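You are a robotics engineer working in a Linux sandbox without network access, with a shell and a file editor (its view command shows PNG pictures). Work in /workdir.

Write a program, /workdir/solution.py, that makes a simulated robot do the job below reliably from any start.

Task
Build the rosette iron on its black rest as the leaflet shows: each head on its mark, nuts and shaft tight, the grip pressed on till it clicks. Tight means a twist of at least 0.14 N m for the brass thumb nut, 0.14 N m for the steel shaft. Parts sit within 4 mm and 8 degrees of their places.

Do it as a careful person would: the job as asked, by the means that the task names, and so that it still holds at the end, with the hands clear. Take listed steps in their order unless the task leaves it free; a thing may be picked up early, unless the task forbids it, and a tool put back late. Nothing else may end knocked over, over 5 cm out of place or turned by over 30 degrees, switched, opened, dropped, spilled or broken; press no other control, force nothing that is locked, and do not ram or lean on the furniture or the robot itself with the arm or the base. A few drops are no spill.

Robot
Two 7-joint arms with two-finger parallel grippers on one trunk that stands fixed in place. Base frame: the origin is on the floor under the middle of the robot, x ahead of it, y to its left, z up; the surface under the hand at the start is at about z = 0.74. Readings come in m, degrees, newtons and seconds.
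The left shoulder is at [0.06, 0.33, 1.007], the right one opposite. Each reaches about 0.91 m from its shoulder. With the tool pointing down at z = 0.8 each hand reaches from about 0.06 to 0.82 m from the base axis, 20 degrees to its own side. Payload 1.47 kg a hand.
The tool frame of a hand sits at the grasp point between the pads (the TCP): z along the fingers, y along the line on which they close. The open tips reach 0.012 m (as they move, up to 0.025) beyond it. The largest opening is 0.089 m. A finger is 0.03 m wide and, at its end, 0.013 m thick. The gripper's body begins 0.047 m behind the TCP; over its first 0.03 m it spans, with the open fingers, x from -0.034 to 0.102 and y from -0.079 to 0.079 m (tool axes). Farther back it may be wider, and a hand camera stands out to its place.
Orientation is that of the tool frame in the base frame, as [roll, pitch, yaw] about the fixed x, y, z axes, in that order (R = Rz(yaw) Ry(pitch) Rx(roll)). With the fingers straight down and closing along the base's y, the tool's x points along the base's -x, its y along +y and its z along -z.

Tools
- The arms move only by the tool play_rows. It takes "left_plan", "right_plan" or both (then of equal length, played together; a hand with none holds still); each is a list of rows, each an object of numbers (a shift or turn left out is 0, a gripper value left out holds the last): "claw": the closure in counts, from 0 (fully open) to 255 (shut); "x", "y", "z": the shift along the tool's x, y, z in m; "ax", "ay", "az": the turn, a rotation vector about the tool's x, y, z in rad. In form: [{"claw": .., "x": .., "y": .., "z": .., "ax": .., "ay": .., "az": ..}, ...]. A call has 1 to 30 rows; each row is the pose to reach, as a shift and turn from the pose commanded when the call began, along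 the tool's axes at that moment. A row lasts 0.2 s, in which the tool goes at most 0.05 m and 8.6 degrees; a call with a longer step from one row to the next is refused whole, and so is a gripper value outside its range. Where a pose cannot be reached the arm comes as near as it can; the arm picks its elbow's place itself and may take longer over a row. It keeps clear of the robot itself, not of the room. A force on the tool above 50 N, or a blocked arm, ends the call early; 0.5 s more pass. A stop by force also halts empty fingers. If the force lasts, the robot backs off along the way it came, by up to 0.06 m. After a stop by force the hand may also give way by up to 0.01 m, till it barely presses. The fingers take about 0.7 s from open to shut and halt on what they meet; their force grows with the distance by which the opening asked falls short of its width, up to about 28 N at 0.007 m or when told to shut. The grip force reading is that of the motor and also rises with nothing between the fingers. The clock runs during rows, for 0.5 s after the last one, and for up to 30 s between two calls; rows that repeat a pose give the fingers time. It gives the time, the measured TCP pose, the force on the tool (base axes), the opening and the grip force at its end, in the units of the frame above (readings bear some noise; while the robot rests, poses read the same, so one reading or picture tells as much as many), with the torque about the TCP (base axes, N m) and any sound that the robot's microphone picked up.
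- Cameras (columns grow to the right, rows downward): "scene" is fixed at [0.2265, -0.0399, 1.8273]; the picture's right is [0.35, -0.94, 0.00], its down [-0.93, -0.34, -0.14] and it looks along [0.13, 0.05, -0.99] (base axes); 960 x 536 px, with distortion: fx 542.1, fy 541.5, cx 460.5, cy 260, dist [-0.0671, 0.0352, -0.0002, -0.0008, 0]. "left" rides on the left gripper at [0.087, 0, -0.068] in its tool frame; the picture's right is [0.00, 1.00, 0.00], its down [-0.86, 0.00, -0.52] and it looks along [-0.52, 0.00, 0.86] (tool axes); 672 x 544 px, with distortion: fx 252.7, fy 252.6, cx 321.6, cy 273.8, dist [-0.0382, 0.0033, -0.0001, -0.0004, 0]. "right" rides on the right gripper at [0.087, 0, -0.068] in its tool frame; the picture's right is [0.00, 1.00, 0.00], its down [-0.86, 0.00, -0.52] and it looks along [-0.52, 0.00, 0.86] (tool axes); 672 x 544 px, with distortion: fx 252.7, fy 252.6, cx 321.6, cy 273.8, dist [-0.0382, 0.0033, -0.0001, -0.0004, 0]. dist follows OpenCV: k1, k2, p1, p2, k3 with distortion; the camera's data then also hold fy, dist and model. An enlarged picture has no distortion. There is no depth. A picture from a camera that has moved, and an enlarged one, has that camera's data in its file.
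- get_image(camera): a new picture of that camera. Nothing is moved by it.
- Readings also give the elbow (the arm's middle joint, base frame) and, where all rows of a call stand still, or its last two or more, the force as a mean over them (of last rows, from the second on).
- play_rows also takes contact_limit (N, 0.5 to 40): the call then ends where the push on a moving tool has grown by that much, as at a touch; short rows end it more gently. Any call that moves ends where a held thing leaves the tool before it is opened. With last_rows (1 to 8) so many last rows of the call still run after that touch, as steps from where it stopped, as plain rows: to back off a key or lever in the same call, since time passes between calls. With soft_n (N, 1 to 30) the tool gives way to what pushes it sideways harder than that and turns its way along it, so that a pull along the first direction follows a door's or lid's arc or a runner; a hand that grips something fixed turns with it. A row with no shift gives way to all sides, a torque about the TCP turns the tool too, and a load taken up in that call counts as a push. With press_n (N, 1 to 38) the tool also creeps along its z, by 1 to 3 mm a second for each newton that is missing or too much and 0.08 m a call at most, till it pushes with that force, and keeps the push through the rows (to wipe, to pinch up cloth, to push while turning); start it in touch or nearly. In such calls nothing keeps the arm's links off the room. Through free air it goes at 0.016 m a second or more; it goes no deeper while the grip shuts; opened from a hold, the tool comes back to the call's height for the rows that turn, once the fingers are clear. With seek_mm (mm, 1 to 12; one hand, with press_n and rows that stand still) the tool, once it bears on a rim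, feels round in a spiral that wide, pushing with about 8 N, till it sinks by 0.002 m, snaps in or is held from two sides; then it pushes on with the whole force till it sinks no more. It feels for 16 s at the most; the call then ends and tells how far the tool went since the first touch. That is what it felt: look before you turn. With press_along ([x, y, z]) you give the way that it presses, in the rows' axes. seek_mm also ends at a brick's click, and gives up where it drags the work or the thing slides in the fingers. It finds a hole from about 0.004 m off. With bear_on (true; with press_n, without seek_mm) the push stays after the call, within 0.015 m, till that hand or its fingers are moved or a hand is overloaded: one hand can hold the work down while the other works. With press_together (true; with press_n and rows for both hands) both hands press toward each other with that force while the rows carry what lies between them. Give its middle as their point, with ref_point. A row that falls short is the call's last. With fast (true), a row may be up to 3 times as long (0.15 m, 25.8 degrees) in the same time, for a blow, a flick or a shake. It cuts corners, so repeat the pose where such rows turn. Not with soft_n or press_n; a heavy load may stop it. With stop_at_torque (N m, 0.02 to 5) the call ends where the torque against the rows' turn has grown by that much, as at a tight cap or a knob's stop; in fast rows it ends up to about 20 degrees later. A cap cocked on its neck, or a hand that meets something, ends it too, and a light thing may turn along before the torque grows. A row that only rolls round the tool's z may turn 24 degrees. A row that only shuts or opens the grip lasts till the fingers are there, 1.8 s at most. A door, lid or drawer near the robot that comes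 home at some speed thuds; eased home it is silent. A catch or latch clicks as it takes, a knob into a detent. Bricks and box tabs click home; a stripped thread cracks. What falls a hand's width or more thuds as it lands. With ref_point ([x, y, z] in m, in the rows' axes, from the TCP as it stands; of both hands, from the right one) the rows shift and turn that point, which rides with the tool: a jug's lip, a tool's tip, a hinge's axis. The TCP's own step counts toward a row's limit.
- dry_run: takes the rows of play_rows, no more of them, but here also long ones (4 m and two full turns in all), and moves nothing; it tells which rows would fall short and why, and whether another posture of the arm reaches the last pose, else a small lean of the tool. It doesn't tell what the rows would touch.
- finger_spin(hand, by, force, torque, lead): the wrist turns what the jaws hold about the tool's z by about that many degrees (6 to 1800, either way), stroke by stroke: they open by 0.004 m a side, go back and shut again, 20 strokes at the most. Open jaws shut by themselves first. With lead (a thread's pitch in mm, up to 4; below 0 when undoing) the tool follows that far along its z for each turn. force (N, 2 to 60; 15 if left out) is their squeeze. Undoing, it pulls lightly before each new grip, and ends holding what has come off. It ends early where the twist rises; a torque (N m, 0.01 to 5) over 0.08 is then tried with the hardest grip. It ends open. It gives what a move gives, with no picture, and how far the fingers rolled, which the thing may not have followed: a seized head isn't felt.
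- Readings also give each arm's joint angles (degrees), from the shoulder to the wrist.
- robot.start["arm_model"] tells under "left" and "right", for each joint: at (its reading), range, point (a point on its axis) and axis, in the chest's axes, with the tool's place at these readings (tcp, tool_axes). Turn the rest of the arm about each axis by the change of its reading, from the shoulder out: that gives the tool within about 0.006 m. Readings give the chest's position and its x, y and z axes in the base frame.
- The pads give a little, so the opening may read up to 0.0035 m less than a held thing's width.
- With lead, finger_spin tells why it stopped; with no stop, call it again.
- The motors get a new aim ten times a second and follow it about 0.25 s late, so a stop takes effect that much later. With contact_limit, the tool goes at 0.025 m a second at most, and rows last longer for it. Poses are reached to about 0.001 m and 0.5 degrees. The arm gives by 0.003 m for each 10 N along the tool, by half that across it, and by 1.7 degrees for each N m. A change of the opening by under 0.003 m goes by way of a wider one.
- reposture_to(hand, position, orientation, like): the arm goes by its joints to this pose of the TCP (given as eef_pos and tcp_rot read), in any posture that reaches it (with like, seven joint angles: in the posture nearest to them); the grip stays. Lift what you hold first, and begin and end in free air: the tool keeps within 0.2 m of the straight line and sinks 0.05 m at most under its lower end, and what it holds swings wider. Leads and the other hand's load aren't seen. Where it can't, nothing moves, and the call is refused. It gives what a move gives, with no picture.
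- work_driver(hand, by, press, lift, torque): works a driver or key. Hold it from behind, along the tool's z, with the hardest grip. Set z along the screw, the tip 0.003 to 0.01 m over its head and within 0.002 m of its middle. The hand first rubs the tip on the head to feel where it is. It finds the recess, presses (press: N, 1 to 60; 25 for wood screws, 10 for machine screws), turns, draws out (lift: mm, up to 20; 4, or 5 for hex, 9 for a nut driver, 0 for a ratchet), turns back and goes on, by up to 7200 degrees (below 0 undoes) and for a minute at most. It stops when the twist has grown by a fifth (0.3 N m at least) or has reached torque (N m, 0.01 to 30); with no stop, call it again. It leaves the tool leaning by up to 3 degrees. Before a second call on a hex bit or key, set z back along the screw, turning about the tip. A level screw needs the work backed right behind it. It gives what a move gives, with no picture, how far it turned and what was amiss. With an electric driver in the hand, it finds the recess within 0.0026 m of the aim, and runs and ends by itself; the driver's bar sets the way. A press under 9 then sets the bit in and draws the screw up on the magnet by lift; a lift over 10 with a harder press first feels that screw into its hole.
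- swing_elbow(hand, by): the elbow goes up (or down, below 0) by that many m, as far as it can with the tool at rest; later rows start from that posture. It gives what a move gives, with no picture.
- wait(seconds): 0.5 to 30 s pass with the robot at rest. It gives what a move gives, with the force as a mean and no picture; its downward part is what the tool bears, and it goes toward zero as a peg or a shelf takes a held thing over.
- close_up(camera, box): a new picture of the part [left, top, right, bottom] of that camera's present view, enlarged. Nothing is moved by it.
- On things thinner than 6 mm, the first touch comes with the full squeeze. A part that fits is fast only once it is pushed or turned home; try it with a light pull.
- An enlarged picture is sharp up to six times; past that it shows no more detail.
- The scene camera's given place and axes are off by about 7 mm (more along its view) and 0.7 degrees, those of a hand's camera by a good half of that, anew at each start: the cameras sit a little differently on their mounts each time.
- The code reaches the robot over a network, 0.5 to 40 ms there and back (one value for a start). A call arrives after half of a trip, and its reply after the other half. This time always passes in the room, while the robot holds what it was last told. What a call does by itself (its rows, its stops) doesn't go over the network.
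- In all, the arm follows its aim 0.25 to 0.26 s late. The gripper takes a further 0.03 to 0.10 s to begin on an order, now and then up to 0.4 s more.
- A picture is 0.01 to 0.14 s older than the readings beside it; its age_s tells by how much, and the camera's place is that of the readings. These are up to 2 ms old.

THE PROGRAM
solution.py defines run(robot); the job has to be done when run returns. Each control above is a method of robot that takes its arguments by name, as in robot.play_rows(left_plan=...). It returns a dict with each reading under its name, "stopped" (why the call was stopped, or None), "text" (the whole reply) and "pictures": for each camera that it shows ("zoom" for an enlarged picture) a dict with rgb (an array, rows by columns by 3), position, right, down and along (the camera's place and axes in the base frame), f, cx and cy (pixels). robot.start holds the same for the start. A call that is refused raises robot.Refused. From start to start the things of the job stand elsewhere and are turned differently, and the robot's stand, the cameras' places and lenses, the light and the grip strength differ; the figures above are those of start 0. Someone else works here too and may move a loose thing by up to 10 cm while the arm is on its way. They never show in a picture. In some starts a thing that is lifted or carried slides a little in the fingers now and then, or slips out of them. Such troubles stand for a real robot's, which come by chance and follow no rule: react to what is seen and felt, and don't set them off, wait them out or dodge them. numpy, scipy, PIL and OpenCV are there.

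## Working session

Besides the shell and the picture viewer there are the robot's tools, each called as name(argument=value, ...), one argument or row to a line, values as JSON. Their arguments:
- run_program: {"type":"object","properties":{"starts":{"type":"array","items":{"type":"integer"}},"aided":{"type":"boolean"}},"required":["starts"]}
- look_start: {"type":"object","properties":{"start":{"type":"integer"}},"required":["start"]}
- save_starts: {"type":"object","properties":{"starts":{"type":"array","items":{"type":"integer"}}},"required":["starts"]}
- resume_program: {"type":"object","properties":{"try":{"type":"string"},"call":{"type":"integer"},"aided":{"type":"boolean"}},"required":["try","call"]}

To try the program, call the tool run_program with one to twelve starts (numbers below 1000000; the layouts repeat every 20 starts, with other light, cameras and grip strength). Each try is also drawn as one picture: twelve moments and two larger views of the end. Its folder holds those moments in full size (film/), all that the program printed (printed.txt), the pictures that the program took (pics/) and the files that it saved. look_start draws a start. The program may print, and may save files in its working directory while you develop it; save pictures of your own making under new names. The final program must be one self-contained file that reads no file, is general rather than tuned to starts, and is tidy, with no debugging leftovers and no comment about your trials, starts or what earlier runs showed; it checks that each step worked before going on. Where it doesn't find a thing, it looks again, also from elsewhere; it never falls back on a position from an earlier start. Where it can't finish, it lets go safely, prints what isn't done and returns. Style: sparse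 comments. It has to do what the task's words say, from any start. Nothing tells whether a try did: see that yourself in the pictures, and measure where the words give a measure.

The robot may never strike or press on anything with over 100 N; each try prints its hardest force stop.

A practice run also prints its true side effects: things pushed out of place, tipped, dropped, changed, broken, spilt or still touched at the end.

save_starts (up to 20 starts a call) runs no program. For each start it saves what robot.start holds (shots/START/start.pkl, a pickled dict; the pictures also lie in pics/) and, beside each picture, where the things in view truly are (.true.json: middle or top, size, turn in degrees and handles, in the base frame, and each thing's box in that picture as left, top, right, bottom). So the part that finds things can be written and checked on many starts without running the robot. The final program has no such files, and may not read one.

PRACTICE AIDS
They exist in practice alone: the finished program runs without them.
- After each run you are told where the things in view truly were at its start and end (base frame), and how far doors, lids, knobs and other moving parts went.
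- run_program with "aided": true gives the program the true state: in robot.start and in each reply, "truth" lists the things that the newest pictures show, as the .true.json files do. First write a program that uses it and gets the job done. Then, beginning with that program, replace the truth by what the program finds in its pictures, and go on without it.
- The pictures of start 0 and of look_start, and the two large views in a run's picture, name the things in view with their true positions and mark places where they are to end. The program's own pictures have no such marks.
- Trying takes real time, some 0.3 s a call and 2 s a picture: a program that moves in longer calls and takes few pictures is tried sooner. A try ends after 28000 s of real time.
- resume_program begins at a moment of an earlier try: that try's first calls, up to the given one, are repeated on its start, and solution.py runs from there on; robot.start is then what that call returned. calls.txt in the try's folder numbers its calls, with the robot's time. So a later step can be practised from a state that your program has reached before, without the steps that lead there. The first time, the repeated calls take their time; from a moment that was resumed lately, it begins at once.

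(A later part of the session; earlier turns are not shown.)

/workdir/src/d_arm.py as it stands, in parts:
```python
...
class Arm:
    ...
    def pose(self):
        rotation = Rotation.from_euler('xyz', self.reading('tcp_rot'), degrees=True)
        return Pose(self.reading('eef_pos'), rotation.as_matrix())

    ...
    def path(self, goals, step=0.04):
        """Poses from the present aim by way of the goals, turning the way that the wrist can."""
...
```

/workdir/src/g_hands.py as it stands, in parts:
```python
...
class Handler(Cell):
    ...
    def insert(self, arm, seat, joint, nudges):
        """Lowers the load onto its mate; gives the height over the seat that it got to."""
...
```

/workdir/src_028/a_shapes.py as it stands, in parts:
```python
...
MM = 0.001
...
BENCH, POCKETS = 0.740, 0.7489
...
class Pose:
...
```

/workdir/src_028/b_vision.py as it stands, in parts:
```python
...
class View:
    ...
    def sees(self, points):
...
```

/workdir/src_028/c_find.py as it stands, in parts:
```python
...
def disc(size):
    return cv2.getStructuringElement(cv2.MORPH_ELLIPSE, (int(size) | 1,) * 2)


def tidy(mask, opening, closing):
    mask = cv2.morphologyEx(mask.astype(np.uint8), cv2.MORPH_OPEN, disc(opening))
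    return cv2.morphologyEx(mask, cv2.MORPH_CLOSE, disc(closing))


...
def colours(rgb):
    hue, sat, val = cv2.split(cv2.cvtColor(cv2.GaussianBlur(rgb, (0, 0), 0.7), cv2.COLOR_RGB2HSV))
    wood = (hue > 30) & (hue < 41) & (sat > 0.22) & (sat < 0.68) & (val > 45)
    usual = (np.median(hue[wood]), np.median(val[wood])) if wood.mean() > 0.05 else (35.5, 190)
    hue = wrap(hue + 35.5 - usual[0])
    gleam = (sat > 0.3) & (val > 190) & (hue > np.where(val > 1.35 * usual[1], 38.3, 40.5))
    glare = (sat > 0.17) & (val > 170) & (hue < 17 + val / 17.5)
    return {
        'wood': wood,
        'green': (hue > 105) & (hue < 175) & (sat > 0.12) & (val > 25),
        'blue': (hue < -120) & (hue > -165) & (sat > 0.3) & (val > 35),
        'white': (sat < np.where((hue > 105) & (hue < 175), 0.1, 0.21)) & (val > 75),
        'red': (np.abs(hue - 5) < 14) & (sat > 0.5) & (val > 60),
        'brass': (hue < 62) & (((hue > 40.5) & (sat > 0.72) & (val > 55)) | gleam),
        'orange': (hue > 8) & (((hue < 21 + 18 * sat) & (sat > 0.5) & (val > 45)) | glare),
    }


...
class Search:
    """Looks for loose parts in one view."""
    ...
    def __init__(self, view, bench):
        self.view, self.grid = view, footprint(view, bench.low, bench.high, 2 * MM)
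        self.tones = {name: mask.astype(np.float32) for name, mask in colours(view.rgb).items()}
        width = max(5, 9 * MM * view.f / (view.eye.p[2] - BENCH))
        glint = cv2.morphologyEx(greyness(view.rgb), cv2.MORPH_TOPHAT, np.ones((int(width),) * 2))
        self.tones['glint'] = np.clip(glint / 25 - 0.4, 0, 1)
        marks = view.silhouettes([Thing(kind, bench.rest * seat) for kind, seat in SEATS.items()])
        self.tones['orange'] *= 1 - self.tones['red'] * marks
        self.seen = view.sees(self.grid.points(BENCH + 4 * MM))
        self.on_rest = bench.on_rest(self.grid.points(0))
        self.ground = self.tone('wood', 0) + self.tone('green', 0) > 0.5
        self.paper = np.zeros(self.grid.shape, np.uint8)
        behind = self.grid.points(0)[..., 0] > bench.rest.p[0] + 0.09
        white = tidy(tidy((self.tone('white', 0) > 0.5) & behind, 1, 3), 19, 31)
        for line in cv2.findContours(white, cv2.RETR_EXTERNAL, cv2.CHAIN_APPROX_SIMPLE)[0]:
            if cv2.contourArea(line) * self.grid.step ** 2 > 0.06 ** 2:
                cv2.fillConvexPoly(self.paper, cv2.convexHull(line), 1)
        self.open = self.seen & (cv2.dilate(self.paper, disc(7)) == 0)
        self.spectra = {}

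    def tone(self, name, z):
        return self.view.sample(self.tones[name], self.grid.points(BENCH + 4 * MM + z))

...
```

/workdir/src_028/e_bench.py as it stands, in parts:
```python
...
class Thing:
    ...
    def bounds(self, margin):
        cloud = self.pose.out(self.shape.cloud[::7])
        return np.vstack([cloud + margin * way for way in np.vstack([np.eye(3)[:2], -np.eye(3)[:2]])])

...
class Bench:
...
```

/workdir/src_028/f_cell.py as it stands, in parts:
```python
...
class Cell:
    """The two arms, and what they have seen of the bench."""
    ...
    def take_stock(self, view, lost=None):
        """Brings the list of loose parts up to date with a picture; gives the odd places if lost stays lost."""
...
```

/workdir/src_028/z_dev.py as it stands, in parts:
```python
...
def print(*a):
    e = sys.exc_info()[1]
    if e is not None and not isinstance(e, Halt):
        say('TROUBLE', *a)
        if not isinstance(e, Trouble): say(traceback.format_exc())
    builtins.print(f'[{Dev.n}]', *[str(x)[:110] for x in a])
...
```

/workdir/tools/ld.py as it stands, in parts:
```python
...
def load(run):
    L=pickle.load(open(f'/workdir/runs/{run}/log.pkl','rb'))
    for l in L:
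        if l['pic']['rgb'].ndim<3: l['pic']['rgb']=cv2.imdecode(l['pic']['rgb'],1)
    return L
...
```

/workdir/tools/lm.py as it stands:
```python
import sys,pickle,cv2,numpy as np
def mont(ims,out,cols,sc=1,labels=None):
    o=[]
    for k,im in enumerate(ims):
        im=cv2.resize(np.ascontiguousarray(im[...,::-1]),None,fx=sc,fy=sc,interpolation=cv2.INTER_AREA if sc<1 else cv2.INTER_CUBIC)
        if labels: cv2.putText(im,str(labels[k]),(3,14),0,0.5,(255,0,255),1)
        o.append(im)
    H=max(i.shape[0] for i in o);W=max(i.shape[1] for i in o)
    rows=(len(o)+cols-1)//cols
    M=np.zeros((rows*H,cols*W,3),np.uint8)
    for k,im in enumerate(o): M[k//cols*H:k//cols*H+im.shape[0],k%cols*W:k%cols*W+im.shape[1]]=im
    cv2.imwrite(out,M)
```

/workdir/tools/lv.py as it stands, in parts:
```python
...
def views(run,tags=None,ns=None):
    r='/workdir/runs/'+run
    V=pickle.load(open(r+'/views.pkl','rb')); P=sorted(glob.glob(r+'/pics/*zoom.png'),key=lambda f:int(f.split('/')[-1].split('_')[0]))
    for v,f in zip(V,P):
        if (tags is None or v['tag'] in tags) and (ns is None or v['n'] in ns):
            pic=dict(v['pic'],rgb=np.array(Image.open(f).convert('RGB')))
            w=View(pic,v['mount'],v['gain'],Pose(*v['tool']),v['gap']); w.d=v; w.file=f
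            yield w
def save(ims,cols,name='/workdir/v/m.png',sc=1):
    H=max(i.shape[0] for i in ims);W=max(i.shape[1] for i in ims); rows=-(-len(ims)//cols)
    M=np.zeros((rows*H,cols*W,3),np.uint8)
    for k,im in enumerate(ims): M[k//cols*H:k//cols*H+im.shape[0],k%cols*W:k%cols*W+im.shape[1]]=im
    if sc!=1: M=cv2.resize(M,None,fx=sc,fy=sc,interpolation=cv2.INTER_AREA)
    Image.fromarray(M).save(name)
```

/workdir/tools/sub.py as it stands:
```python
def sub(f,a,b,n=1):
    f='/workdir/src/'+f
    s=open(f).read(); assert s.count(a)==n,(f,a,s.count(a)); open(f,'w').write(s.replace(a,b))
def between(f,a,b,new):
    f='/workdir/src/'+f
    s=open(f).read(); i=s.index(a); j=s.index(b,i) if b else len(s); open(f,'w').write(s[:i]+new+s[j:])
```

```bash
cd /workdir; cat src/h_job.py src/z_dev.py
```

```text
# ---------------------------------------------------------------- the leaflet's steps

SHOULDER, CROSS_TOP, HUB_TOP, GUARD_SEAT, GRIP_SEAT = 0.046, 0.004, 0.018, 0.048, 0.059
NUDGES = [np.zeros((1, 2)), np.vstack([[0, 0], polar(1.3 * MM, np.arange(0, 360, 90) * DEG)]),
          polar(2.2 * MM, np.arange(30, 360, 60) * DEG)]

# heights over the seat: where the part first meets its mate, and between which it has gone on
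Joint = namedtuple('Joint', 'entry low high')
JOINTS = {kind: Joint(*np.array(heights) * MM) for kind, heights in {
    **dict.fromkeys(HEADS, (4, -3, 1.8)), 'cross': (20, -3, 2), 'nut': (16, 3.2, 9), 'shaft': (12, 2, 9),
    'guard': (47, -3, 2), 'grip': (43, -3, 20)}.items()}

NUT_PITCH, NUT_TURNS, SHAFT_PITCH, SHAFT_TURNS = 1.0 * MM, 6, 1.25 * MM, 4
PUSH, LIFT, SNUG, TIGHT = 14, 6, 0.1, 0.2


def kind_of_part(name):
    return name.split()[-1]


class Job(Handler):
    def __init__(self, robot):
        super().__init__(robot)
        self.started, self.fast = set(), set()

    def mates(self, name):
        return {'cross': HEADS, 'nut': name.split()[:1], 'shaft': ['cross'], 'guard': ['shaft'],
                'grip': ['shaft']}.get(kind_of_part(name), [])

    def seat(self, name, arm):
        """Where a part ends up, from what is known of its mates."""
        kind, mates = kind_of_part(name), [self.bench.built[mate].pose for mate in self.mates(name)]
        if kind in HEADS:
            return arm.rest * SEATS[kind]
        if kind == 'cross':
            studs = np.array([complex(*pose.p[:2]) for pose in mates])
            yaw = np.angle(-((studs - studs.mean()) ** 4).sum()) / 4 / DEG
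            return upright([studs.mean().real, studs.mean().imag, POCKETS + SHOULDER], yaw)
        height = {'nut': CROSS_TOP, 'shaft': HUB_TOP, 'guard': HUB_TOP + GUARD_SEAT, 'grip': HUB_TOP + GRIP_SEAT}[kind]
        return upright([*mates[0].out(0.1 * UP * (kind in ('guard', 'grip')))[:2], POCKETS + SHOULDER + height])

    def locate(self, view, name, spread=(1, 1, 0.2, 0.2, 0.2, 2)):
        """Refreshes the pose of a part that is already built in; tells whether it was seen."""
        thing = self.bench.built[name]
        pose, score = fit([view], thing.shape, thing.pose, spread, blurs=(1.0, 0.6, 0.35, 0.22))
        if score > 0.6 * PARTS[thing.kind].least:
            thing.pose = pose
        return thing.pose is pose

    def nearest_arm(self, thing, seat):
        arm = min(self.arms, key=lambda arm: self.effort(arm, thing, seat))
        self.take_turn(arm)
        return arm

    def sits(self, thing, seat):
        off, joint = seat.inverse() * thing.pose, JOINTS[thing.kind]
        square = thing.kind not in HEADS or abs(wrap(off.yaw, thing.shape.period)) < 4
        level = off.tilt < (2.5 if thing.shape.period else 8)
        return square and level and np.hypot(*off.p[:2]) < 3 * MM and joint.low - MM < off.p[2] < joint.high + MM

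    def place(self, name):
        """Puts a part onto its mates and sees that it sits there."""
        kind, bench = kind_of_part(name), self.bench
        seat = self.seat(name, self.arms[0])
        there = [thing for thing in bench.loose if thing.kind == kind and thing.covers(seat.p, 3 * MM)]
        if there:
            arm = self.nearest_arm(there[0], seat)
            self.examine(arm, there[0], seat)
            if self.sits(there[0], self.seat(name, arm)):
                bench.loose.remove(there[0])
                bench.built[name] = there[0]
                return
        arm = self.fetch(kind, seat)
        seat = self.lower(arm, name)
        thing = self.release(arm)
        view = arm.look(thing.bounds(8 * MM))
        heights = np.arange(thing.pose.p[2], seat.p[2], -2 * MM)[1:] if kind == 'grip' else []
        starts = [thing.pose] + [upright([*seat.p[:2], z]) for z in heights]
        thing.pose, score = best_fit([view], thing.shape, starts, (1.5, 1.5, 0.5, 2, 2, 4))
        if score < 0.6 * PARTS[kind].least or not self.sits(thing, seat):
            bench.loose.append(thing)
            raise Trouble(f'the {kind} does not sit in its place')
        thing.pose = upright([*thing.pose.p[:2], (seat if thing.shape.period else thing.pose).p[2]], thing.pose.yaw)
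        bench.built[name] = thing

    def lower(self, arm, name):
        """Brings the load to its seat and gives the seat; the hand still holds it."""
        kind = arm.load.kind
        joint, mates = JOINTS[kind], self.mates(name)
        for nudges in NUDGES:
            seat = self.placing(arm, self.seat(name, arm))
            things = [self.bench.built[mate] for mate in mates] or [Thing(kind, seat)]
            view = self.present(arm, seat, joint.entry + 0.034, np.vstack([thing.bounds(0) for thing in things]))
            for mate in mates:
                self.locate(view, mate)
            if askew(arm.load.pose) > 32 or abs(arm.gap - PARTS[kind].width * MM) > 5 * MM:
                raise Trouble(f'the {kind} has shifted in the fingers')
            seat = self.placing(arm, self.seat(name, arm))
            self.arms[0].clicked = self.arms[1].clicked = False
            height = self.insert(arm, seat, joint, nudges)
            if joint.low < height < joint.high:
                return seat
            arm.move(arm.aim.raised(max(joint.entry + 0.01 - height, 0.002)), step=0.02, settle=0)
            if kind == 'nut' and height < joint.low:
                arm.load.pose = arm.load.pose * Pose(UP * arm.load.shape.height, np.diag([1.0, -1, -1]))
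                raise Trouble('the nut did not catch the thread; it may be upside down')
        raise Trouble(f'the {kind} did not go on')

    def straddle(self, name, height, width, lean=0, shift=0, orbit=0):
        """Brings an open hand round a built part, the tips about this height over its seat."""
        thing = self.bench.built[name]
        arm = self.nearest_arm(thing, thing.pose)
        thing.failures.append(arm.hand)
        hand = pointing_down([0, 0, 0], 0, lean) * Pose(np.array([shift, 0, 4 * MM - finger_tip(width)]) - arm.jaws)
        opening, seat = width + 0.01, self.seat(name, arm).raised(height + 4 * MM)

        def make(yaw):
            ends = [seat.spun(yaw - way) * hand for way in (0, orbit)]
            roomy = all(arm.spare_reach(self.short_of(end, thing)) > 0.01 and abs(arm.twist(end)) < 150 for end in ends)
            return ends[0] if roomy and arm.posture(ends[1]) is not None else None

        now = split_turn(arm.aim.R)[0]
        options = [(abs(swing) / 200, now + swing) for swing in range(-180, 180, 15)]
        swept = [(hand.inverse() * upright([0, 0, 0], -share * orbit) * hand).out(BODY) for share in (0, 0.33, 0.67, 1)]
        tool = self.choose(arm, options, np.vstack(swept), thing, make)
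        self.go_near(arm, self.short_of(tool, thing) * Pose([0, 0, -0.012]), opening)
        view = arm.look(np.vstack([self.bench.built[other].bounds(0) for other in (name, *self.mates(name))]))
        for mate in self.mates(name):
            self.locate(view, mate)
        centre = self.seat(name, arm).p + UP * (height + 4 * MM)
        tool = Pose(tool.p + centre - seat.p, tool.R)
        above = self.short_of(tool, thing)
        arm.move(above)
        if arm.touch(tool, 5, 3 * MM) and np.linalg.norm(arm.pose.p - tool.p) > 1.5 * MM:
            arm.move(above, step=0.02)
            raise Trouble(f'the fingers did not get round the {thing.kind}')
        thing.failures.pop()
        span = (arm.twist(tool) - orbit, arm.twist(tool)) if lean else (-150, 150)
        return arm, Stance(centre, hand.inverse().p, np.round(hand.R.T @ -UP, 9), opening, *span)

    def run_down(self, arm, stance, degrees, pitch):
        strokes = int(np.ceil(degrees / 300))
        for _ in range(strokes):
            if arm.drive(stance, degrees / strokes, 24, PUSH, pitch, SNUG):
                break

    def pull_tight(self, arm, stance, stroke, push):
        """Turns on slowly till the twist is felt, and felt again at once."""
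        for limit in [TIGHT] * 3 + [0.85 * TIGHT] * 5:
            if arm.drive(stance, stroke, stroke / 26, push, 0, limit) and arm.drive(stance, 39, 3, push, 0, limit):
                return
        raise Trouble('the thread does not come tight')

    def head_error(self, arm, head):
        """How far a head is turned off its mark, anticlockwise."""
        thing = self.bench.built[head]
        view = arm.look(thing.bounds(3 * MM))
        spun = [thing.pose.spun(yaw) for yaw in range(0, thing.shape.period, 3)]
        starts = scan([view], thing.shape, spun, lattice(np.eye(3), 1, 1, 0))
        pose, score = best_fit([view], thing.shape, starts, (1, 1, 0.2, 0.2, 0.2, 4))
        if score < 0.2:
            raise Trouble(f'the {head} head is not seen')
        thing.pose = pose
        return wrap(pose.yaw - arm.rest.yaw, thing.shape.period)

    def true_up(self, arm, head, stance):
        """Turns a head onto its mark by its loose nut, which it follows when slightly lifted."""
        error, follows = self.head_error(arm, head) - 0.8, 1.0
        for _ in range(8):
            if abs(error) < 2.2:
                break
            stroke = np.clip(error / follows, -130, 50)
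            stance = stance._replace(centre=np.r_[self.bench.built[head].pose.p[:2], stance.centre[2]])
            arm.drive(stance, stroke, max(3, abs(stroke) / 25), -LIFT, 0, SNUG if stroke > 0 else None)
            before, error = error, self.head_error(arm, head) - 0.8
            follows = np.clip((before - error) / stroke, 0.7 * follows, 1)

    def tighten_nut(self, name):
        """The head tends to turn along, so it is turned back before the nut is pulled tight."""
        head, nut = name.split()[0], self.bench.built[name]
        arm, stance = self.straddle(name, 4 * MM, PARTS['nut'].width * MM)
        if name not in self.started:
            self.started.add(name)
            self.run_down(arm, stance, 360 * NUT_TURNS - 80, NUT_PITCH)
        for _ in range(4):
            self.true_up(arm, head, stance)
            self.pull_tight(arm, stance, 108, PUSH)
            if abs(self.head_error(arm, head)) < 4:
                self.fast.add(name)
                break
            arm.drive(stance, -70, 4, PUSH)
        nut.pose = self.seat(name, arm)
        self.withdraw(arm, nut)
        if name not in self.fast:
            raise Trouble(f'the {head} head does not stay on its mark')

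    def tighten_shaft(self, name):
        """Runs it down by the stem, then takes the knurled foot from aslant, where the fingers have more purchase."""
        shaft = self.bench.built[name]
        arm, stance = self.straddle(name, 42 * MM, PARTS['shaft'].width * MM)
        self.run_down(arm, stance, 360 * SHAFT_TURNS + 360, SHAFT_PITCH)
        shaft.pose = self.seat(name, arm)
        self.withdraw(arm, shaft)
        arm, stance = self.straddle(name, 4 * MM, 23 * MM, -36, 7 * MM, 54)
        self.pull_tight(arm, stance, 54, 0)
        self.fast.add(name)
        self.withdraw(arm, shaft)

    def press_grip(self, name):
        """Presses on the grip's top, unless it has already clicked home in the fingers."""
        grip = self.bench.built[name]
        if self.clicked() and grip.pose.p[2] < self.seat(name, self.arms[0]).p[2] + 3 * MM:
            self.fast.add(name)
            return
        arm = self.nearest_arm(grip, grip.pose)
        seat = self.seat(name, arm)
        top = pointing_down(seat.p + UP * (grip.shape.height + finger_tip(0)), split_turn(arm.aim.R)[0])
        self.go_near(arm, top.raised(JOINTS['grip'].high + 0.012))
        arm.grip()
        for force in (6, 12, 20):
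            felt = arm.touch(top.raised(-0.018), force, MM)
            if felt and abs(arm.pose.p[2] - top.p[2]) < 3 * MM and (self.clicked() or force == 20):
                self.fast.add(name)
                break
        arm.move(top.raised(0.04), step=0.02)
        if name not in self.fast:
            raise Trouble('the grip did not click home')

    def clicked(self):
        return any(arm.clicked for arm in self.arms)

    def steps(self):
        """(what, method, part, where it is noted once done), in the leaflet's order."""
        built, fast = self.bench.built, self.fast
        steps = [(f'the {kind} head on its mark', self.place, kind, built) for kind in HEADS]
        steps += [('the cross on the studs', self.place, 'cross', built)]
        for head in sorted(HEADS, key=lambda kind: self.spare(self.arms[1], (self.bench.rest * SEATS[kind]).p)):
            steps += [(f'a nut on the {head} head', self.place, f'{head} nut', built),
                      (f'the nut on the {head} head tight', self.tighten_nut, f'{head} nut', fast)]
        return steps + [('the shaft on the cross', self.place, 'shaft', built),
                        ('the shaft tight', self.tighten_shaft, 'shaft', fast),
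                        ('the guard on the shaft', self.place, 'guard', built),
                        ('the grip on the shaft', self.place, 'grip', built),
                        ('the grip pressed home', self.press_grip, 'grip', fast)]

    def recover(self, name):
        """Frees the hands after a trouble, and looks for what has fallen."""
        for arm in self.arms:
            load, arm.load, where = arm.load, None, arm.pose
            if load:
                arm.grip()
                arm.load = load if arm.gap > 3 * MM else None
            if arm.balked:
                self.free_arm(arm)
            if arm.load:
                self.set_down(arm, self.bench.rest)
            elif load:
                self.after_fall(arm, name, Thing(load.kind, where * load.pose))

    def after_fall(self, arm, name, thing):
        bench, kind = self.bench, thing.kind
        start, end = arm.source, thing.middle
        if bench.on_rest(end, 0.06):
            view = self.look_over(arm, bench.rest.p, 0.27, split_turn(arm.aim.R)[0])
            seat = upright(self.seat(name, arm).p, thing.pose.yaw)
            rise = JOINTS[kind].entry / 2
            starts = scan([view], thing.shape, [seat.raised(rise)], lattice(np.eye(3), 4, 4, rise / MM + 2))
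            self.admit(Search(view, bench), Thing(kind, best_fit([view], thing.shape, starts, (3, 3, 3, 4, 4, 6))[0]))
            if 'cross' not in bench.built:
                self.check_heads(arm, view)
            self.take_stock(view, kind)
        if bench.lacks(kind):
            self.look_for(arm, kind, [start + share * (end - start) for share in (0.1, 0.55, 1, 1.4)])

    def check_heads(self, arm, view):
        for kind in [kind for kind in HEADS if kind in self.bench.built]:
            head = self.bench.built[kind]
            if not (self.locate(view, kind, (2, 2, 0.5, 2, 2, 4)) and self.sits(head, self.seat(kind, arm))):
                self.bench.loose.append(self.bench.built.pop(kind))

    def build(self):
        """Works through the steps; gives those that are not done."""
        steps, failures = self.steps(), Counter()
        while todo := [step for step in steps if step[2] not in step[3]]:
            what, method, name, _ = todo[0]
            if failures[what] >= 14:
                break
            try:
                self.recover(name)
                method(name)
            except Exception as trouble:
                print(f'{what}: {trouble}')
                failures[what] += 7 if isinstance(trouble, Lost) else 1
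        return [step[0] for step in todo]

    def clear_hands(self):
        for arm in self.arms:
            for _ in range(2):
                with suppress(Exception):
                    if arm.load:
                        self.set_down(arm, self.bench.rest)
            with suppress(Exception):
                if arm.load:
                    arm.touch(arm.aim.raised(BENCH - arm.aim.p[2]), 3, 4 * MM)
                    self.release(arm)
            for _ in range(2):
                with suppress(Exception):
                    if arm.balked:
                        self.free_arm(arm)
                    self.park(arm)


def run(robot):
    job = Job(robot)
    for _ in range(3):
        try:
            job.set_up()
            break
        except Exception as trouble:
            print(f'Looking round: {trouble}')
    else:
        print('Not done: no part of the iron is built.')
        return
    left = job.build()
    job.clear_hands()
    print(f'Not done: {"; ".join(left)}.' if left else 'The iron is built.')


# ================= development only
import pickle, time, traceback, sys, builtins
np.set_printoptions(precision=2, suppress=True, linewidth=200)
class Halt(BaseException): pass
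class Dev:
    cap = 2400; out = None; views = []; t = 0; truth = []; n = 0
def say(*a):
    if Dev.out is None: Dev.out = open('trace.txt', 'w')
    builtins.print(f'[{Dev.n} {Dev.t:.0f}]', *a, file=Dev.out, flush=True)
def ps(p): return f'{np.round(p.p * 1000, 1)} yaw {p.yaw:.1f} tilt {p.tilt:.1f}'
class Spy:
    def __init__(s, robot): s.r = robot; s.start = robot.start; s.Refused = robot.Refused
    def __getattr__(s, name):
        def f(**kw):
            try: r = getattr(s.r, name)(**kw)
            except s.Refused as e: say('REFUSED', name, str(e)[:300]); raise
            Dev.n += 1; Dev.t = r.get('t', Dev.t)
            if Dev.t > Dev.cap: raise Halt
            if 'truth' in r and r['truth']: Dev.truth = r['truth']
            h = kw.get('hand') or ('left' if 'left_plan' in kw else 'right' if 'right_plan' in kw else None)
            extra = ' | '.join(x for x in r['text'].split('\n') if not x.startswith(('t:', 'left_', 'right_', 'chest', 'left joints', 'right joints', 'stops so', 'truth')))
            if h and name != 'dry_run':
                o = {k: v for k, v in kw.items() if not k.endswith('_plan') and k not in ('hand', 'like', 'position', 'orientation', 'ref_point')}
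                say('    ', h[0], name, len(kw.get(h + '_plan', [])), o or '', np.round(np.array(r[h + '_eef_pos']) * 1000, 1), r[h + '_tcp_rot'], 'F', r[h + '_wrist_force'], 'Mz', r[h + '_moment'][2], 'gap', r[h + '_finger_gap'], 'q', np.round(r[h + '_joint angles']).astype(int).tolist(), extra[:330].replace('the force on the tool changed by as much as was asked', 'TOUCH').replace('; the commanded pose now lies on the row\'s line, as far along as the tool', ''))
            return r
        return f
def hook(cls, name, after=None, before=None):
    old = getattr(cls, name) if isinstance(cls, type) else cls[name]
    def new(*a, **k):
        if before: before(*a, **k)
        r = old(*a, **k)
        if after: after(r, *a, **k)
        return r
    if isinstance(cls, type): setattr(cls, name, new)
    else: cls[name] = new
def truth_of(kind, pose):
    c = pose.out([0, 0, SHAPES[kind].height / 2]); T = [t for t in Dev.truth if kind in t['name']]
    if not T: return ''
    t = min(T, key=lambda t: np.linalg.norm(c - t['centre']))
    return f"ERR {np.round((c - t['centre']) * 1000, 1)} tyaw {wrap(t['yaw'] + 90 - pose.yaw, SHAPES[kind].period or 1e-9):.1f} ttilt {t['tilt']}"
def note_view(v, arm, points):
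    v.n = Dev.n
    fr = sys._getframe(2)
    Dev.views.append(dict(n=Dev.n, hand=arm.hand, tag=fr.f_code.co_name, pic={k: x for k, x in v.picture.items() if k != 'rgb'}, tool=(v.tool.p, v.tool.R), gap=v.gap, mount=arm.mount, gain=arm.gain,
        load=arm.load and (arm.load.kind, arm.load.pose.p, arm.load.pose.R), truth=Dev.truth, built={k: (t.kind, t.pose.p, t.pose.R) for k, t in (JOB[0].bench.built if JOB[0].bench else {}).items()},
        loose=[(t.kind, t.pose.p, t.pose.R, t.score) for t in (JOB[0].bench.loose if JOB[0].bench else [])], rest=arm.rest and (arm.rest.p, arm.rest.R)))
    say('  look', arm.hand, fr.f_code.co_name, 'f', v.f)
    pickle.dump(Dev.views, open('views.pkl', 'wb'))
JOB = []
hook(Arm, 'look', note_view)
hook(Job, '__init__', lambda r, s, robot: JOB.append(s))
hook(globals(), 'calibrate', lambda r, v: say('CAL', r[0][:3] * 1e3, r[0][3:] / DEG, ps(r[1]), 'rms', round(r[2] * 1e3, 3)))
hook(Cell, 'take_stock', lambda r, s, v, lost=None: say('  stock', lost, len(r), ', '.join(f'{t.kind} {t.pose.p[0]:.3f} {t.pose.p[1]:.3f} t{t.pose.tilt:.0f} {t.score:.2f}' for t in s.bench.loose if lost in (None, t.kind))) or lost and say('  LOST', lost, 'truth', [(t['centre'], t['tilt']) for t in Dev.truth if lost in t['name'] and abs(t['centre'][2] - 0.805) > 0.0005], 'known', [(np.round(t.middle, 3).tolist(), round(t.pose.tilt), round(t.score, 2)) for t in s.bench.loose if t.kind == lost]))
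hook(Handler, 'measure', lambda r, s, v, t: say('  measure', t.kind, ps(r[0]), f'score {r[1]:.2f}', truth_of(t.kind, r[0])))
hook(Handler, 'pick', lambda r, s, arm, *a: say('  picked', arm.hand, arm.load.kind, ps(arm.load.pose), 'lean', round(180 - arm.aim.tilt)))
hook(Handler, 'release', lambda r, s, arm: say('  released', r.kind, ps(r.pose), 'lean', round(180 - arm.aim.tilt)))
hook(Handler, 'check_hold', lambda r, s, arm, v: say('  hold', arm.load.kind, ps(arm.load.pose), f'score {arm.load.score:.2f}', truth_of(arm.load.kind, v.tool * arm.load.pose)), lambda s, arm, v: say('  prior', ps(arm.load.pose)))
hook(Handler, 'insert', lambda r, s, arm, seat, *a: say('  inserted', arm.load.kind, round(r * 1e3, 1)), lambda s, arm, seat, *a: say('  insert at', ps(seat)))
hook(Job, 'locate', lambda r, s, v, name, *a: say('  locate', name, r, ps(s.bench.built[name].pose), f'score {match(v, s.bench.built[name].shape, s.bench.built[name].pose):.2f}', truth_of(s.bench.built[name].kind, s.bench.built[name].pose)))
hook(Job, 'sits', lambda r, s, t, seat: say('  sits', r, t.kind, ps(seat.inverse() * t.pose), truth_of(t.kind, t.pose)))
hook(Job, 'head_error', lambda r, s, arm, head: say('  HEAD', head, arm.hand[0], round(r, 1), [(t['yaw']) for t in Dev.truth if np.hypot(*(np.array(t['centre'][:2]) - s.bench.built[head].pose.p[:2])) < 0.012]))
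for _m in ('place', 'tighten_nut', 'tighten_shaft', 'press_grip'):
    hook(Job, _m, lambda r, s, name: say('DONE', name, f'cpu {time.process_time():.0f}'), lambda s, name, _m=_m: say('STEP', _m, name))
import builtins
def print(*a):
    e = sys.exc_info()[1]
    if e is not None and not isinstance(e, Halt):
        say('TROUBLE', *a)
        if not isinstance(e, Trouble): say(traceback.format_exc())
    builtins.print(f'[{Dev.n}]', *[str(x)[:110] for x in a])
_run = run
def run(robot):
    try:
        _run(Spy(robot))
    except Halt:
        print('halted')
    except BaseException:
        say(traceback.format_exc()); raise
    finally:
        print('t', Dev.t, 'calls', Dev.n, 'cpu', round(time.process_time()))
```

```bash
cd /workdir; cp -r src src_029; cat tools/lv.py tools/ja.py tools/t_det2.py tools/t_det3.py; cat tools/ld.py 2>/dev/null; ls tools; ls runs | tail -50 | tr '\n' ' '
```

```text
import sys; sys.path.insert(0,'/workdir/tools')
from dv import *
import pickle,glob
from PIL import Image
def views(run,tags=None,ns=None):
    r='/workdir/runs/'+run
    V=pickle.load(open(r+'/views.pkl','rb')); P=sorted(glob.glob(r+'/pics/*zoom.png'),key=lambda f:int(f.split('/')[-1].split('_')[0]))
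    for v,f in zip(V,P):
        if (tags is None or v['tag'] in tags) and (ns is None or v['n'] in ns):
            pic=dict(v['pic'],rgb=np.array(Image.open(f).convert('RGB')))
            w=View(pic,v['mount'],v['gain'],Pose(*v['tool']),v['gap']); w.d=v; w.file=f
            yield w
def save(ims,cols,name='/workdir/v/m.png',sc=1):
    H=max(i.shape[0] for i in ims);W=max(i.shape[1] for i in ims); rows=-(-len(ims)//cols)
    M=np.zeros((rows*H,cols*W,3),np.uint8)
    for k,im in enumerate(ims): M[k//cols*H:k//cols*H+im.shape[0],k%cols*W:k%cols*W+im.shape[1]]=im
    if sc!=1: M=cv2.resize(M,None,fx=sc,fy=sc,interpolation=cv2.INTER_AREA)
    Image.fromarray(M).save(name)
import sys,time; sys.path.insert(0,'/workdir/tools')
from lv import *
class R: pass
def job_at(run,n):
    s=int(run.split('start')[1]); r=R(); r.start=pickle.load(open(f'/workdir/shots/{s%20}/start.pkl','rb')); j=Job(r)
    V=pickle.load(open(f'/workdir/runs/{run}/views.pkl','rb')); V=[v for v in V if v['n']<=n]
    rest=Pose(*[v for v in V if v['rest']][-1]['rest']); j.bench=Bench(rest)
    for arm,away in zip(j.arms,(0.34,-0.48)):
        arm.home=pointing_down([0.42,rest.p[1]+away,1.04],0); arm.wall=j.bench.high[1]-5*MM; arm.aim=arm.home; arm.rest=rest
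    for w in views(run,['look_over'],[v['n'] for v in V]): j.bench.note_ground(Search(w,j.bench))
    v=V[-1]; j.last=v
    j.bench.loose=[Thing(k,Pose(p,R_),s) for k,p,R_,s in v['loose']]
    j.bench.built={k:Thing(a,Pose(p,R_)) for k,(a,p,R_) in v['built'].items()}
    for a in j.arms:
        if a.hand==v['hand']: a.aim=Pose(*v['tool'])
    return j
def hmap(j,name='/workdir/v/m.png'):
    H=j.bench.heights(); im=cv2.applyColorMap(np.uint8(np.clip(np.sqrt(np.maximum(H-BENCH,0)/0.15),0,1)*255),cv2.COLORMAP_JET)[...,::-1]
    im=np.ascontiguousarray(im.transpose(1,0,2)[::-1,::-1]); Image.fromarray(im).resize((im.shape[1]*3//2,im.shape[0]*3//2),0).save(name)
import sys; sys.path.insert(0,'/workdir/tools')
from ja import *
import os
cv2.setNumThreads(1)
part=int(sys.argv[1]); kinds=sys.argv[2].split(',') if sys.argv[2]!='all' else list(PARTS); pat=sys.argv[3] if len(sys.argv)>3 else '01[478]'
runs=[os.path.basename(r) for r in sorted(glob.glob(f'/workdir/runs/{pat}_*')) if os.path.exists(r+'/views.pkl')][part::2]
out=[]
for run in runs:
    V=pickle.load(open(f'/workdir/runs/{run}/views.pkl','rb')); rest=Pose(*[v for v in V if v['rest']][-1]['rest'])
    for w in list(views(run,['look_over'],[v['n'] for v in V if v['tag']=='look_over'][:16])):
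        c=Cell.__new__(Cell); c.bench=Bench(rest); c.take_stock(w); L=c.bench.loose
        for k in kinds:
            c.bench.loose=[t for t in L if t.kind==k]
            T=[t for t in w.d['truth'] if kind_of(t['name'])==k]
            for t in c.bench.loose:
                d=min([np.linalg.norm(t.middle[:2]-x['centre'][:2]) for x in T],default=1)
                out.append((k,'hit' if d<0.012 else 'false',round(float(t.score),2),run,w.d['n'],w.project(t.middle),w.file))
            for x in T:
                th=Thing(k,Pose(np.array(x['centre'])-UP*SHAPES[k].height/2))
                if w.sees(th.bounds(8*MM)).all() and not c.bench.on_rest(th.middle) and x['centre'][2]<0.802 and not any(np.linalg.norm(t.middle[:2]-x['centre'][:2])<0.012 for t in c.bench.loose):
                    out.append((k,'miss',x['tilt'],run,w.d['n'],w.project(th.middle),w.file))
pickle.dump(out,open(f'/tmp/det{part}.pkl','wb'))
import sys; sys.path.insert(0,'/workdir/tools')
from lv import *
O=sum((pickle.load(open(f'/tmp/det{p}.pkl','rb')) for p in (0,1)),[]); ims=[]
for k in PARTS:
    h=sorted(o[2] for o in O if o[:2]==(k,'hit'))
    if h: print(k,'hits',len(h),'low',h[:4],'median',h[len(h)//2],'| miss',sum(o[:2]==(k,'miss') for o in O),'| false',sorted(o[2] for o in O if o[:2]==(k,'false'))[::-1][:10],sum(o[:2]==(k,'false') for o in O))
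for o in O:
    if o[1]!='hit':
        u=np.clip(o[5],0,[671,543]).astype(int); im=np.pad(np.array(Image.open(o[6]).convert('RGB')),((70,70),(70,70),(0,0)))[u[1]:u[1]+140,u[0]:u[0]+140].copy()
        cv2.putText(im,f'{o[0]} {o[1]} {o[2]}',(2,12),0,0.42,(255,0,255),1); cv2.putText(im,f'{o[3][1:3]}_{o[3][9:]} {o[4]}',(2,134),0,0.42,(255,0,255),1); ims.append((o[0],o[1],im))
ims.sort(key=lambda x:x[:2]); print(len(ims))
if ims: save([i[2] for i in ims[::max(1,-(-len(ims)//80))]],10)
import sys,pickle,cv2,numpy as np
sys.path.insert(0,'/workdir/tools')
from lm import mont
np.set_printoptions(precision=3,suppress=True,linewidth=200)
def load(run):
    L=pickle.load(open(f'/workdir/runs/{run}/log.pkl','rb'))
    for l in L:
        if l['pic']['rgb'].ndim<3: l['pic']['rgb']=cv2.imdecode(l['pic']['rgb'],1)
    return L
import json
def truth0(n):
    T={}
    for c in ('scene','left','right'):
        j=json.load(open(f'/workdir/shots/{n%20}/pics/000_{c}.true.json'))
        j=j if isinstance(j,list) else [v for v in j.values() if isinstance(v,list)][0]
        for t in j: T[t['name'] if 'nut' not in t['name'] else 'nut%.2f%.2f'%tuple(t['centre'][:2])]=t
    return T
build.sh
cal0.py
dv.py
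ev.sh
ja.py
ld.py
lm.py
lv.py
meas.py
mont.py
nutset.py
ortho0.py
scr.py
slips.py
sub.py
t_cal.py
t_col.py
t_det.py
t_det2.py
t_det3.py
t_hold.py
t_meas.py
t_peg.py
t_plan.py
t_rest.py
t_rest2.py
t_rest3.py
t_right.py
tr.sh
020_start65 021_start66 021_start67 022_start63 022_start71 022_start72 022_start75 022_start76 022_start77 023_start63 024_start63 024_start68 024_start69 024_start70 024_start77 024_start80 025_start64 025_start72 026_start64 026_start72 027_start22 027_start26 027_start43 027_start59 027_start64 027_start73 027_start74 027_start77 027_start78 027_start79 028_start22 028_start26 028_start43 028_start63 028_start64 028_start74 028_start77 028_start80 029_start81 029_start82 029_start83 029_start84 029_start85 029_start86 029_start87 029_start88 029_start89 029_start90 029_start91 029_start92 
```

```bash
cd /workdir; cat tools/dv.py; cat > /tmp/a1.py <<'E'
import sys; sys.path.insert(0,'/workdir/tools')
from ja import *
W=list(views('029_start92',['look_over']))
print([(w.d['n'],w.d['hand']) for w in W])
W=[w for w in W if w.d['n'] in (30,38,40,343)]
save([w.picture['rgb'] for w in W],2)
print([w.gain for w in W])
E
timeout 100 python3 /tmp/a1.py
```

```text
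import sys; sys.path.insert(0,'/workdir/tools')
from ld import *
import glob
for f in sorted(glob.glob('/workdir/src/[a-y]_*.py')): exec(compile(open(f).read(),f,'exec'))
def overlay(view,items,sc=1,crop=None):
    im=cv2.resize(view.picture['rgb'],None,fx=sc,fy=sc,interpolation=cv2.INTER_CUBIC).copy()
    for shape,pose in items:
        P,N,S=edge_profiles(view,shape,pose,np.linspace(-1,1,5)*0.3e-3)
        for uv,s in zip((view.project(P)+0.5)*sc-0.5,S.max(1) if len(P) else []):
            cv2.circle(im,tuple(np.round(uv*16).astype(int)),14,(0,255,255) if s>0.3 else (255,0,255),-1,cv2.LINE_AA,4)
    if crop:
        shape,pose=items[0]; u,v=(view.project(pose.out([0,0,shape.height/3]))*sc).astype(int); c=crop//2
        im=cv2.copyMakeBorder(im,c*2,c*2,c*2,c*2,0); u=int(np.clip(u,-c,672*sc+c-1)); v=int(np.clip(v,-c,544*sc+c-1)); im=im[v+c:v+3*c,u+c:u+3*c]
    return im
def kind_of(n):
    for k in list(HEADS)+['cross','nut','shaft','guard','grip']:
        if k in n: return k
[(30, 'right'), (34, 'right'), (38, 'right'), (40, 'right'), (65, 'left'), (68, 'left'), (72, 'left'), (76, 'left'), (80, 'left'), (104, 'left'), (124, 'left'), (140, 'left'), (162, 'right'), (185, 'left'), (265, 'left'), (331, 'right'), (335, 'right'), (339, 'right'), (343, 'right'), (349, 'left'), (351, 'left'), (354, 'left'), (356, 'left'), (361, 'right'), (365, 'right'), (367, 'right'), (371, 'right'), (376, 'left'), (380, 'left'), (382, 'left'), (386, 'left'), (391, 'right'), (393, 'right'), (397, 'right'), (399, 'right'), (406, 'left'), (409, 'left'), (413, 'left'), (417, 'left'), (423, 'right'), (426, 'right'), (430, 'right'), (432, 'right'), (439, 'left'), (443, 'left'), (447, 'left'), (451, 'left'), (455, 'right'), (459, 'right'), (461, 'right'), (463, 'right'), (470, 'left'), (474, 'left'),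 (478, 'left'), (482, 'left'), (486, 'right'), (490, 'right'), (494, 'right'), (498, 'right'), (505, 'left'), (507, 'left'), (511, 'left'), (515, 'left')]
[array([1.   , 0.988, 0.978]), array([1.   , 0.988, 0.978]), array([1.   , 0.988, 0.978]), array([1.   , 0.988, 0.978])]
```

View /workdir/v/m.png

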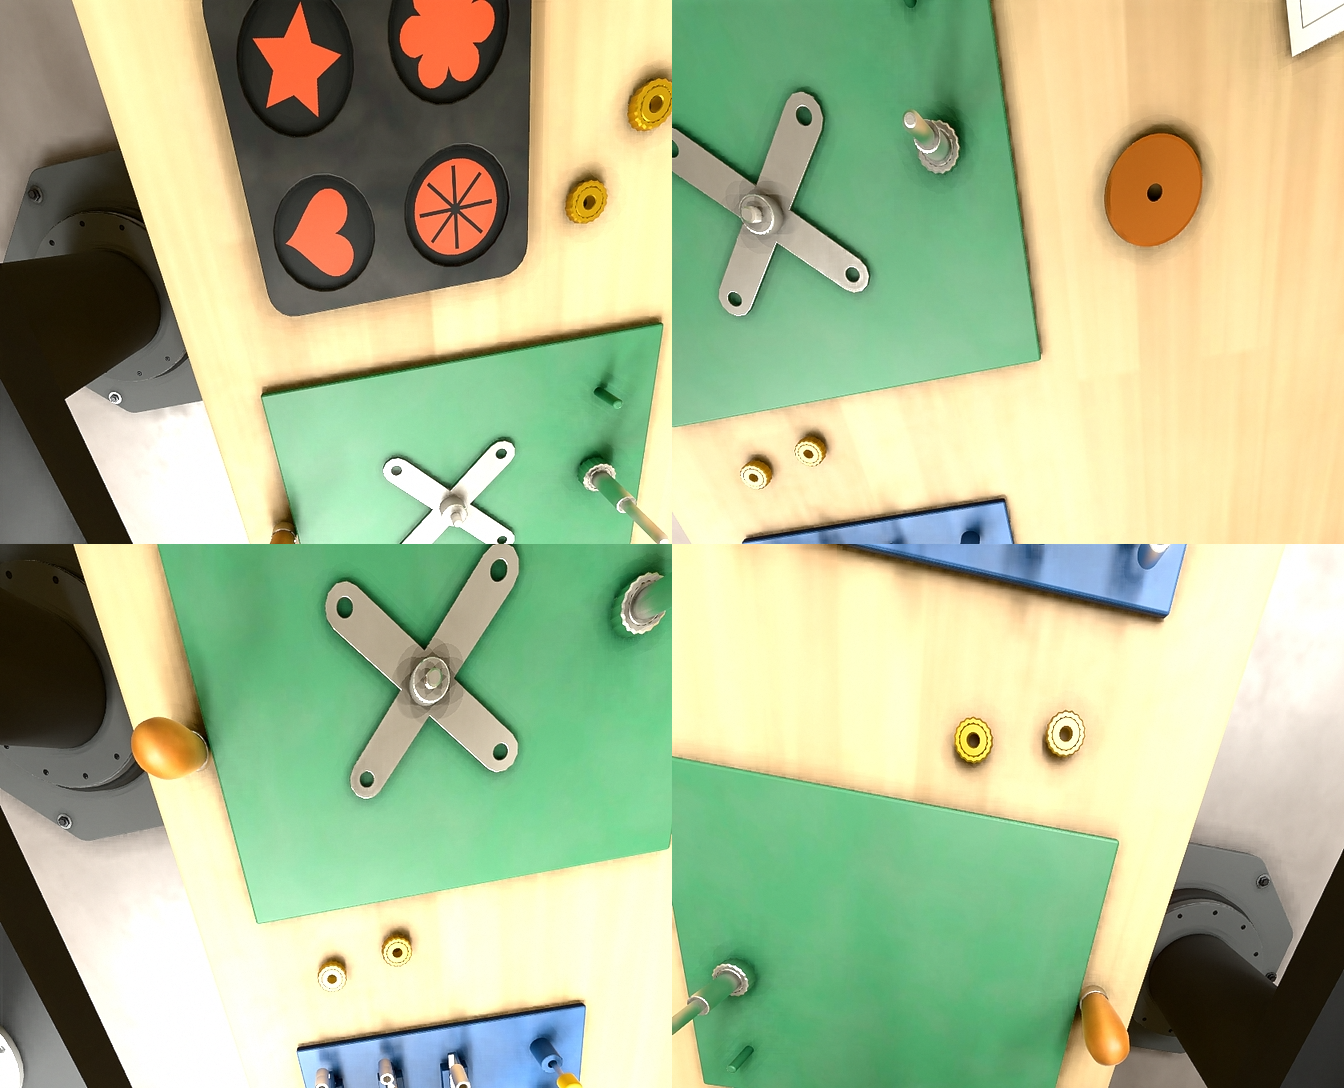

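```bash
cd /workdir; cat > /tmp/e.py <<'E'
import sys; sys.path.insert(0,'/workdir/tools')
from sub import *
sub('c_find.py',"""        'wood': wood,
""","""        'wood': wood,
        'burnt': (val > 246) & (hue > 36) & (hue < 85) & (sat > 0.05) & (sat < 0.46),
""")
sub('c_find.py',"""        self.tones = {name: mask.astype(np.float32) for name, mask in colours(view.rgb).items()}
        width = max(5, 9 * MM * view.f / (view.eye.p[2] - BENCH))
""","""        self.tones = {name: mask.astype(np.float32) for name, mask in colours(view.rgb).items()}
        width = max(5, 9 * MM * view.f / (view.eye.p[2] - BENCH))
        self.share_out_burnt(0.8 * width)
""")
sub('c_find.py',"""    def tone(self, name, z):
""","""    def share_out_burnt(self, width):
        \"\"\"Overexposed, wood and brass look alike: wide areas are wood, narrow ones may be brass.\"\"\"
        tones = self.tones
        wide = tones['burnt'] * cv2.dilate(tidy(tones['burnt'] + tones['wood'], width, 1), disc(3))
        tones['wood'] = np.maximum(tones['wood'], wide)
        tones['brass'] = np.maximum(tones['brass'], 0.6 * tones['burnt']) * (1 - wide)
        tones['white'] *= 1 - wide

    def tone(self, name, z):
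""")
E
python3 /tmp/e.py; cat > /tmp/a1.py <<'E'
import sys; sys.path.insert(0,'/workdir/tools')
from ja import *
run='029_start92'
V=pickle.load(open(f'/workdir/runs/{run}/views.pkl','rb')); rest=Pose(*[v for v in V if v['rest']][-1]['rest'])
N=np.array([(0.391,-0.318),(0.441,-0.306),(0.600,0.080),(0.568,0.039)])
ims=[]
for w in views(run,['look_over']):
    if w.d['hand']!='right' and w.d['n']>80: continue
    c=Cell.__new__(Cell); c.bench=Bench(rest); c.take_stock(w)
    vis=[k for k,n in enumerate(N) if w.sees(Thing('nut',Pose([*n,0.74])).bounds(0.006)).all()]
    print(w.d['n'],w.d['hand'],'vis',vis,[(t.kind,t.pose.p[:2].round(3).tolist(),round(float(t.score),2)) for t in c.bench.loose if t.kind in('nut','grip','guard')])
    if w.d['n'] in (30,38,40,343):
        s=Search(w,c.bench); T=s.tones
        ims.append(np.uint8(np.dstack([T['brass']*255,T['wood']*120+T['green']*60,T['white']*255])))
save(ims,2)
E
timeout 300 python3 /tmp/a1.py
```

```text
30 right vis [3] [('nut', [0.565, 0.04], 2.0), ('nut', [0.597, 0.079], 2.0)]
34 right vis [2, 3] [('nut', [0.6, 0.08], 2.0), ('nut', [0.568, 0.04], 2.0)]
38 right vis [0, 1] [('guard', [0.701, -0.183], 1.39), ('nut', [0.441, -0.305], 2.0), ('nut', [0.392, -0.316], 1.75)]
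40 right vis [0, 1] [('grip', [0.332, -0.16], 1.32), ('nut', [0.44, -0.305], 2.0), ('nut', [0.39, -0.316], 1.67)]
65 left vis [] [('nut', [0.597, 0.08], 2.0)]
68 left vis [2, 3] [('nut', [0.6, 0.08], 2.0), ('nut', [0.568, 0.04], 1.87)]
72 left vis [] []
76 left vis [] []
80 left vis [2] [('nut', [0.599, 0.08], 2.0)]
162 right vis [] []
331 right vis [2, 3] []
335 right vis [2, 3] []
339 right vis [1] [('guard', [0.703, -0.186], 1.57), ('nut', [0.442, -0.306], 2.0)]
343 right vis [0, 1] [('grip', [0.334, -0.162], 1.48), ('nut', [0.44, -0.307], 2.0), ('nut', [0.391, -0.318], 1.99)]
361 right vis [] []
365 right vis [2, 3] []
367 right vis [] [('guard', [0.701, -0.183], 1.37)]
371 right vis [0, 1] [('grip', [0.333, -0.162], 1.43), ('nut', [0.44, -0.305], 2.0), ('nut', [0.391, -0.316], 1.79)]
391 right vis [2, 3] []
393 right vis [2, 3] []
397 right vis [] [('guard', [0.704, -0.185], 1.62)]
399 right vis [0, 1] [('nut', [0.441, -0.307], 2.0), ('nut', [0.392, -0.318], 2.0)]
423 right vis [2, 3] []
426 right vis [2, 3] []
430 right vis [1] [('guard', [0.704, -0.186], 1.6), ('nut', [0.442, -0.306], 2.0)]
432 right vis [0, 1] [('grip', [0.334, -0.162], 1.55), ('nut', [0.44, -0.306], 2.0), ('nut', [0.391, -0.318], 1.99)]
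455 right vis [] []
459 right vis [2, 3] []
461 right vis [] [('guard', [0.701, -0.182], 1.34)]
463 right vis [0, 1] [('grip', [0.333, -0.162], 1.31), ('nut', [0.44, -0.305], 2.0), ('nut', [0.391, -0.316], 1.75)]
486 right vis [2, 3] []
490 right vis [2, 3] []
494 right vis [] [('guard', [0.704, -0.185], 1.58)]
498 right vis [0, 1] [('nut', [0.441, -0.306], 2.0), ('nut', [0.392, -0.318], 2.0)]
```

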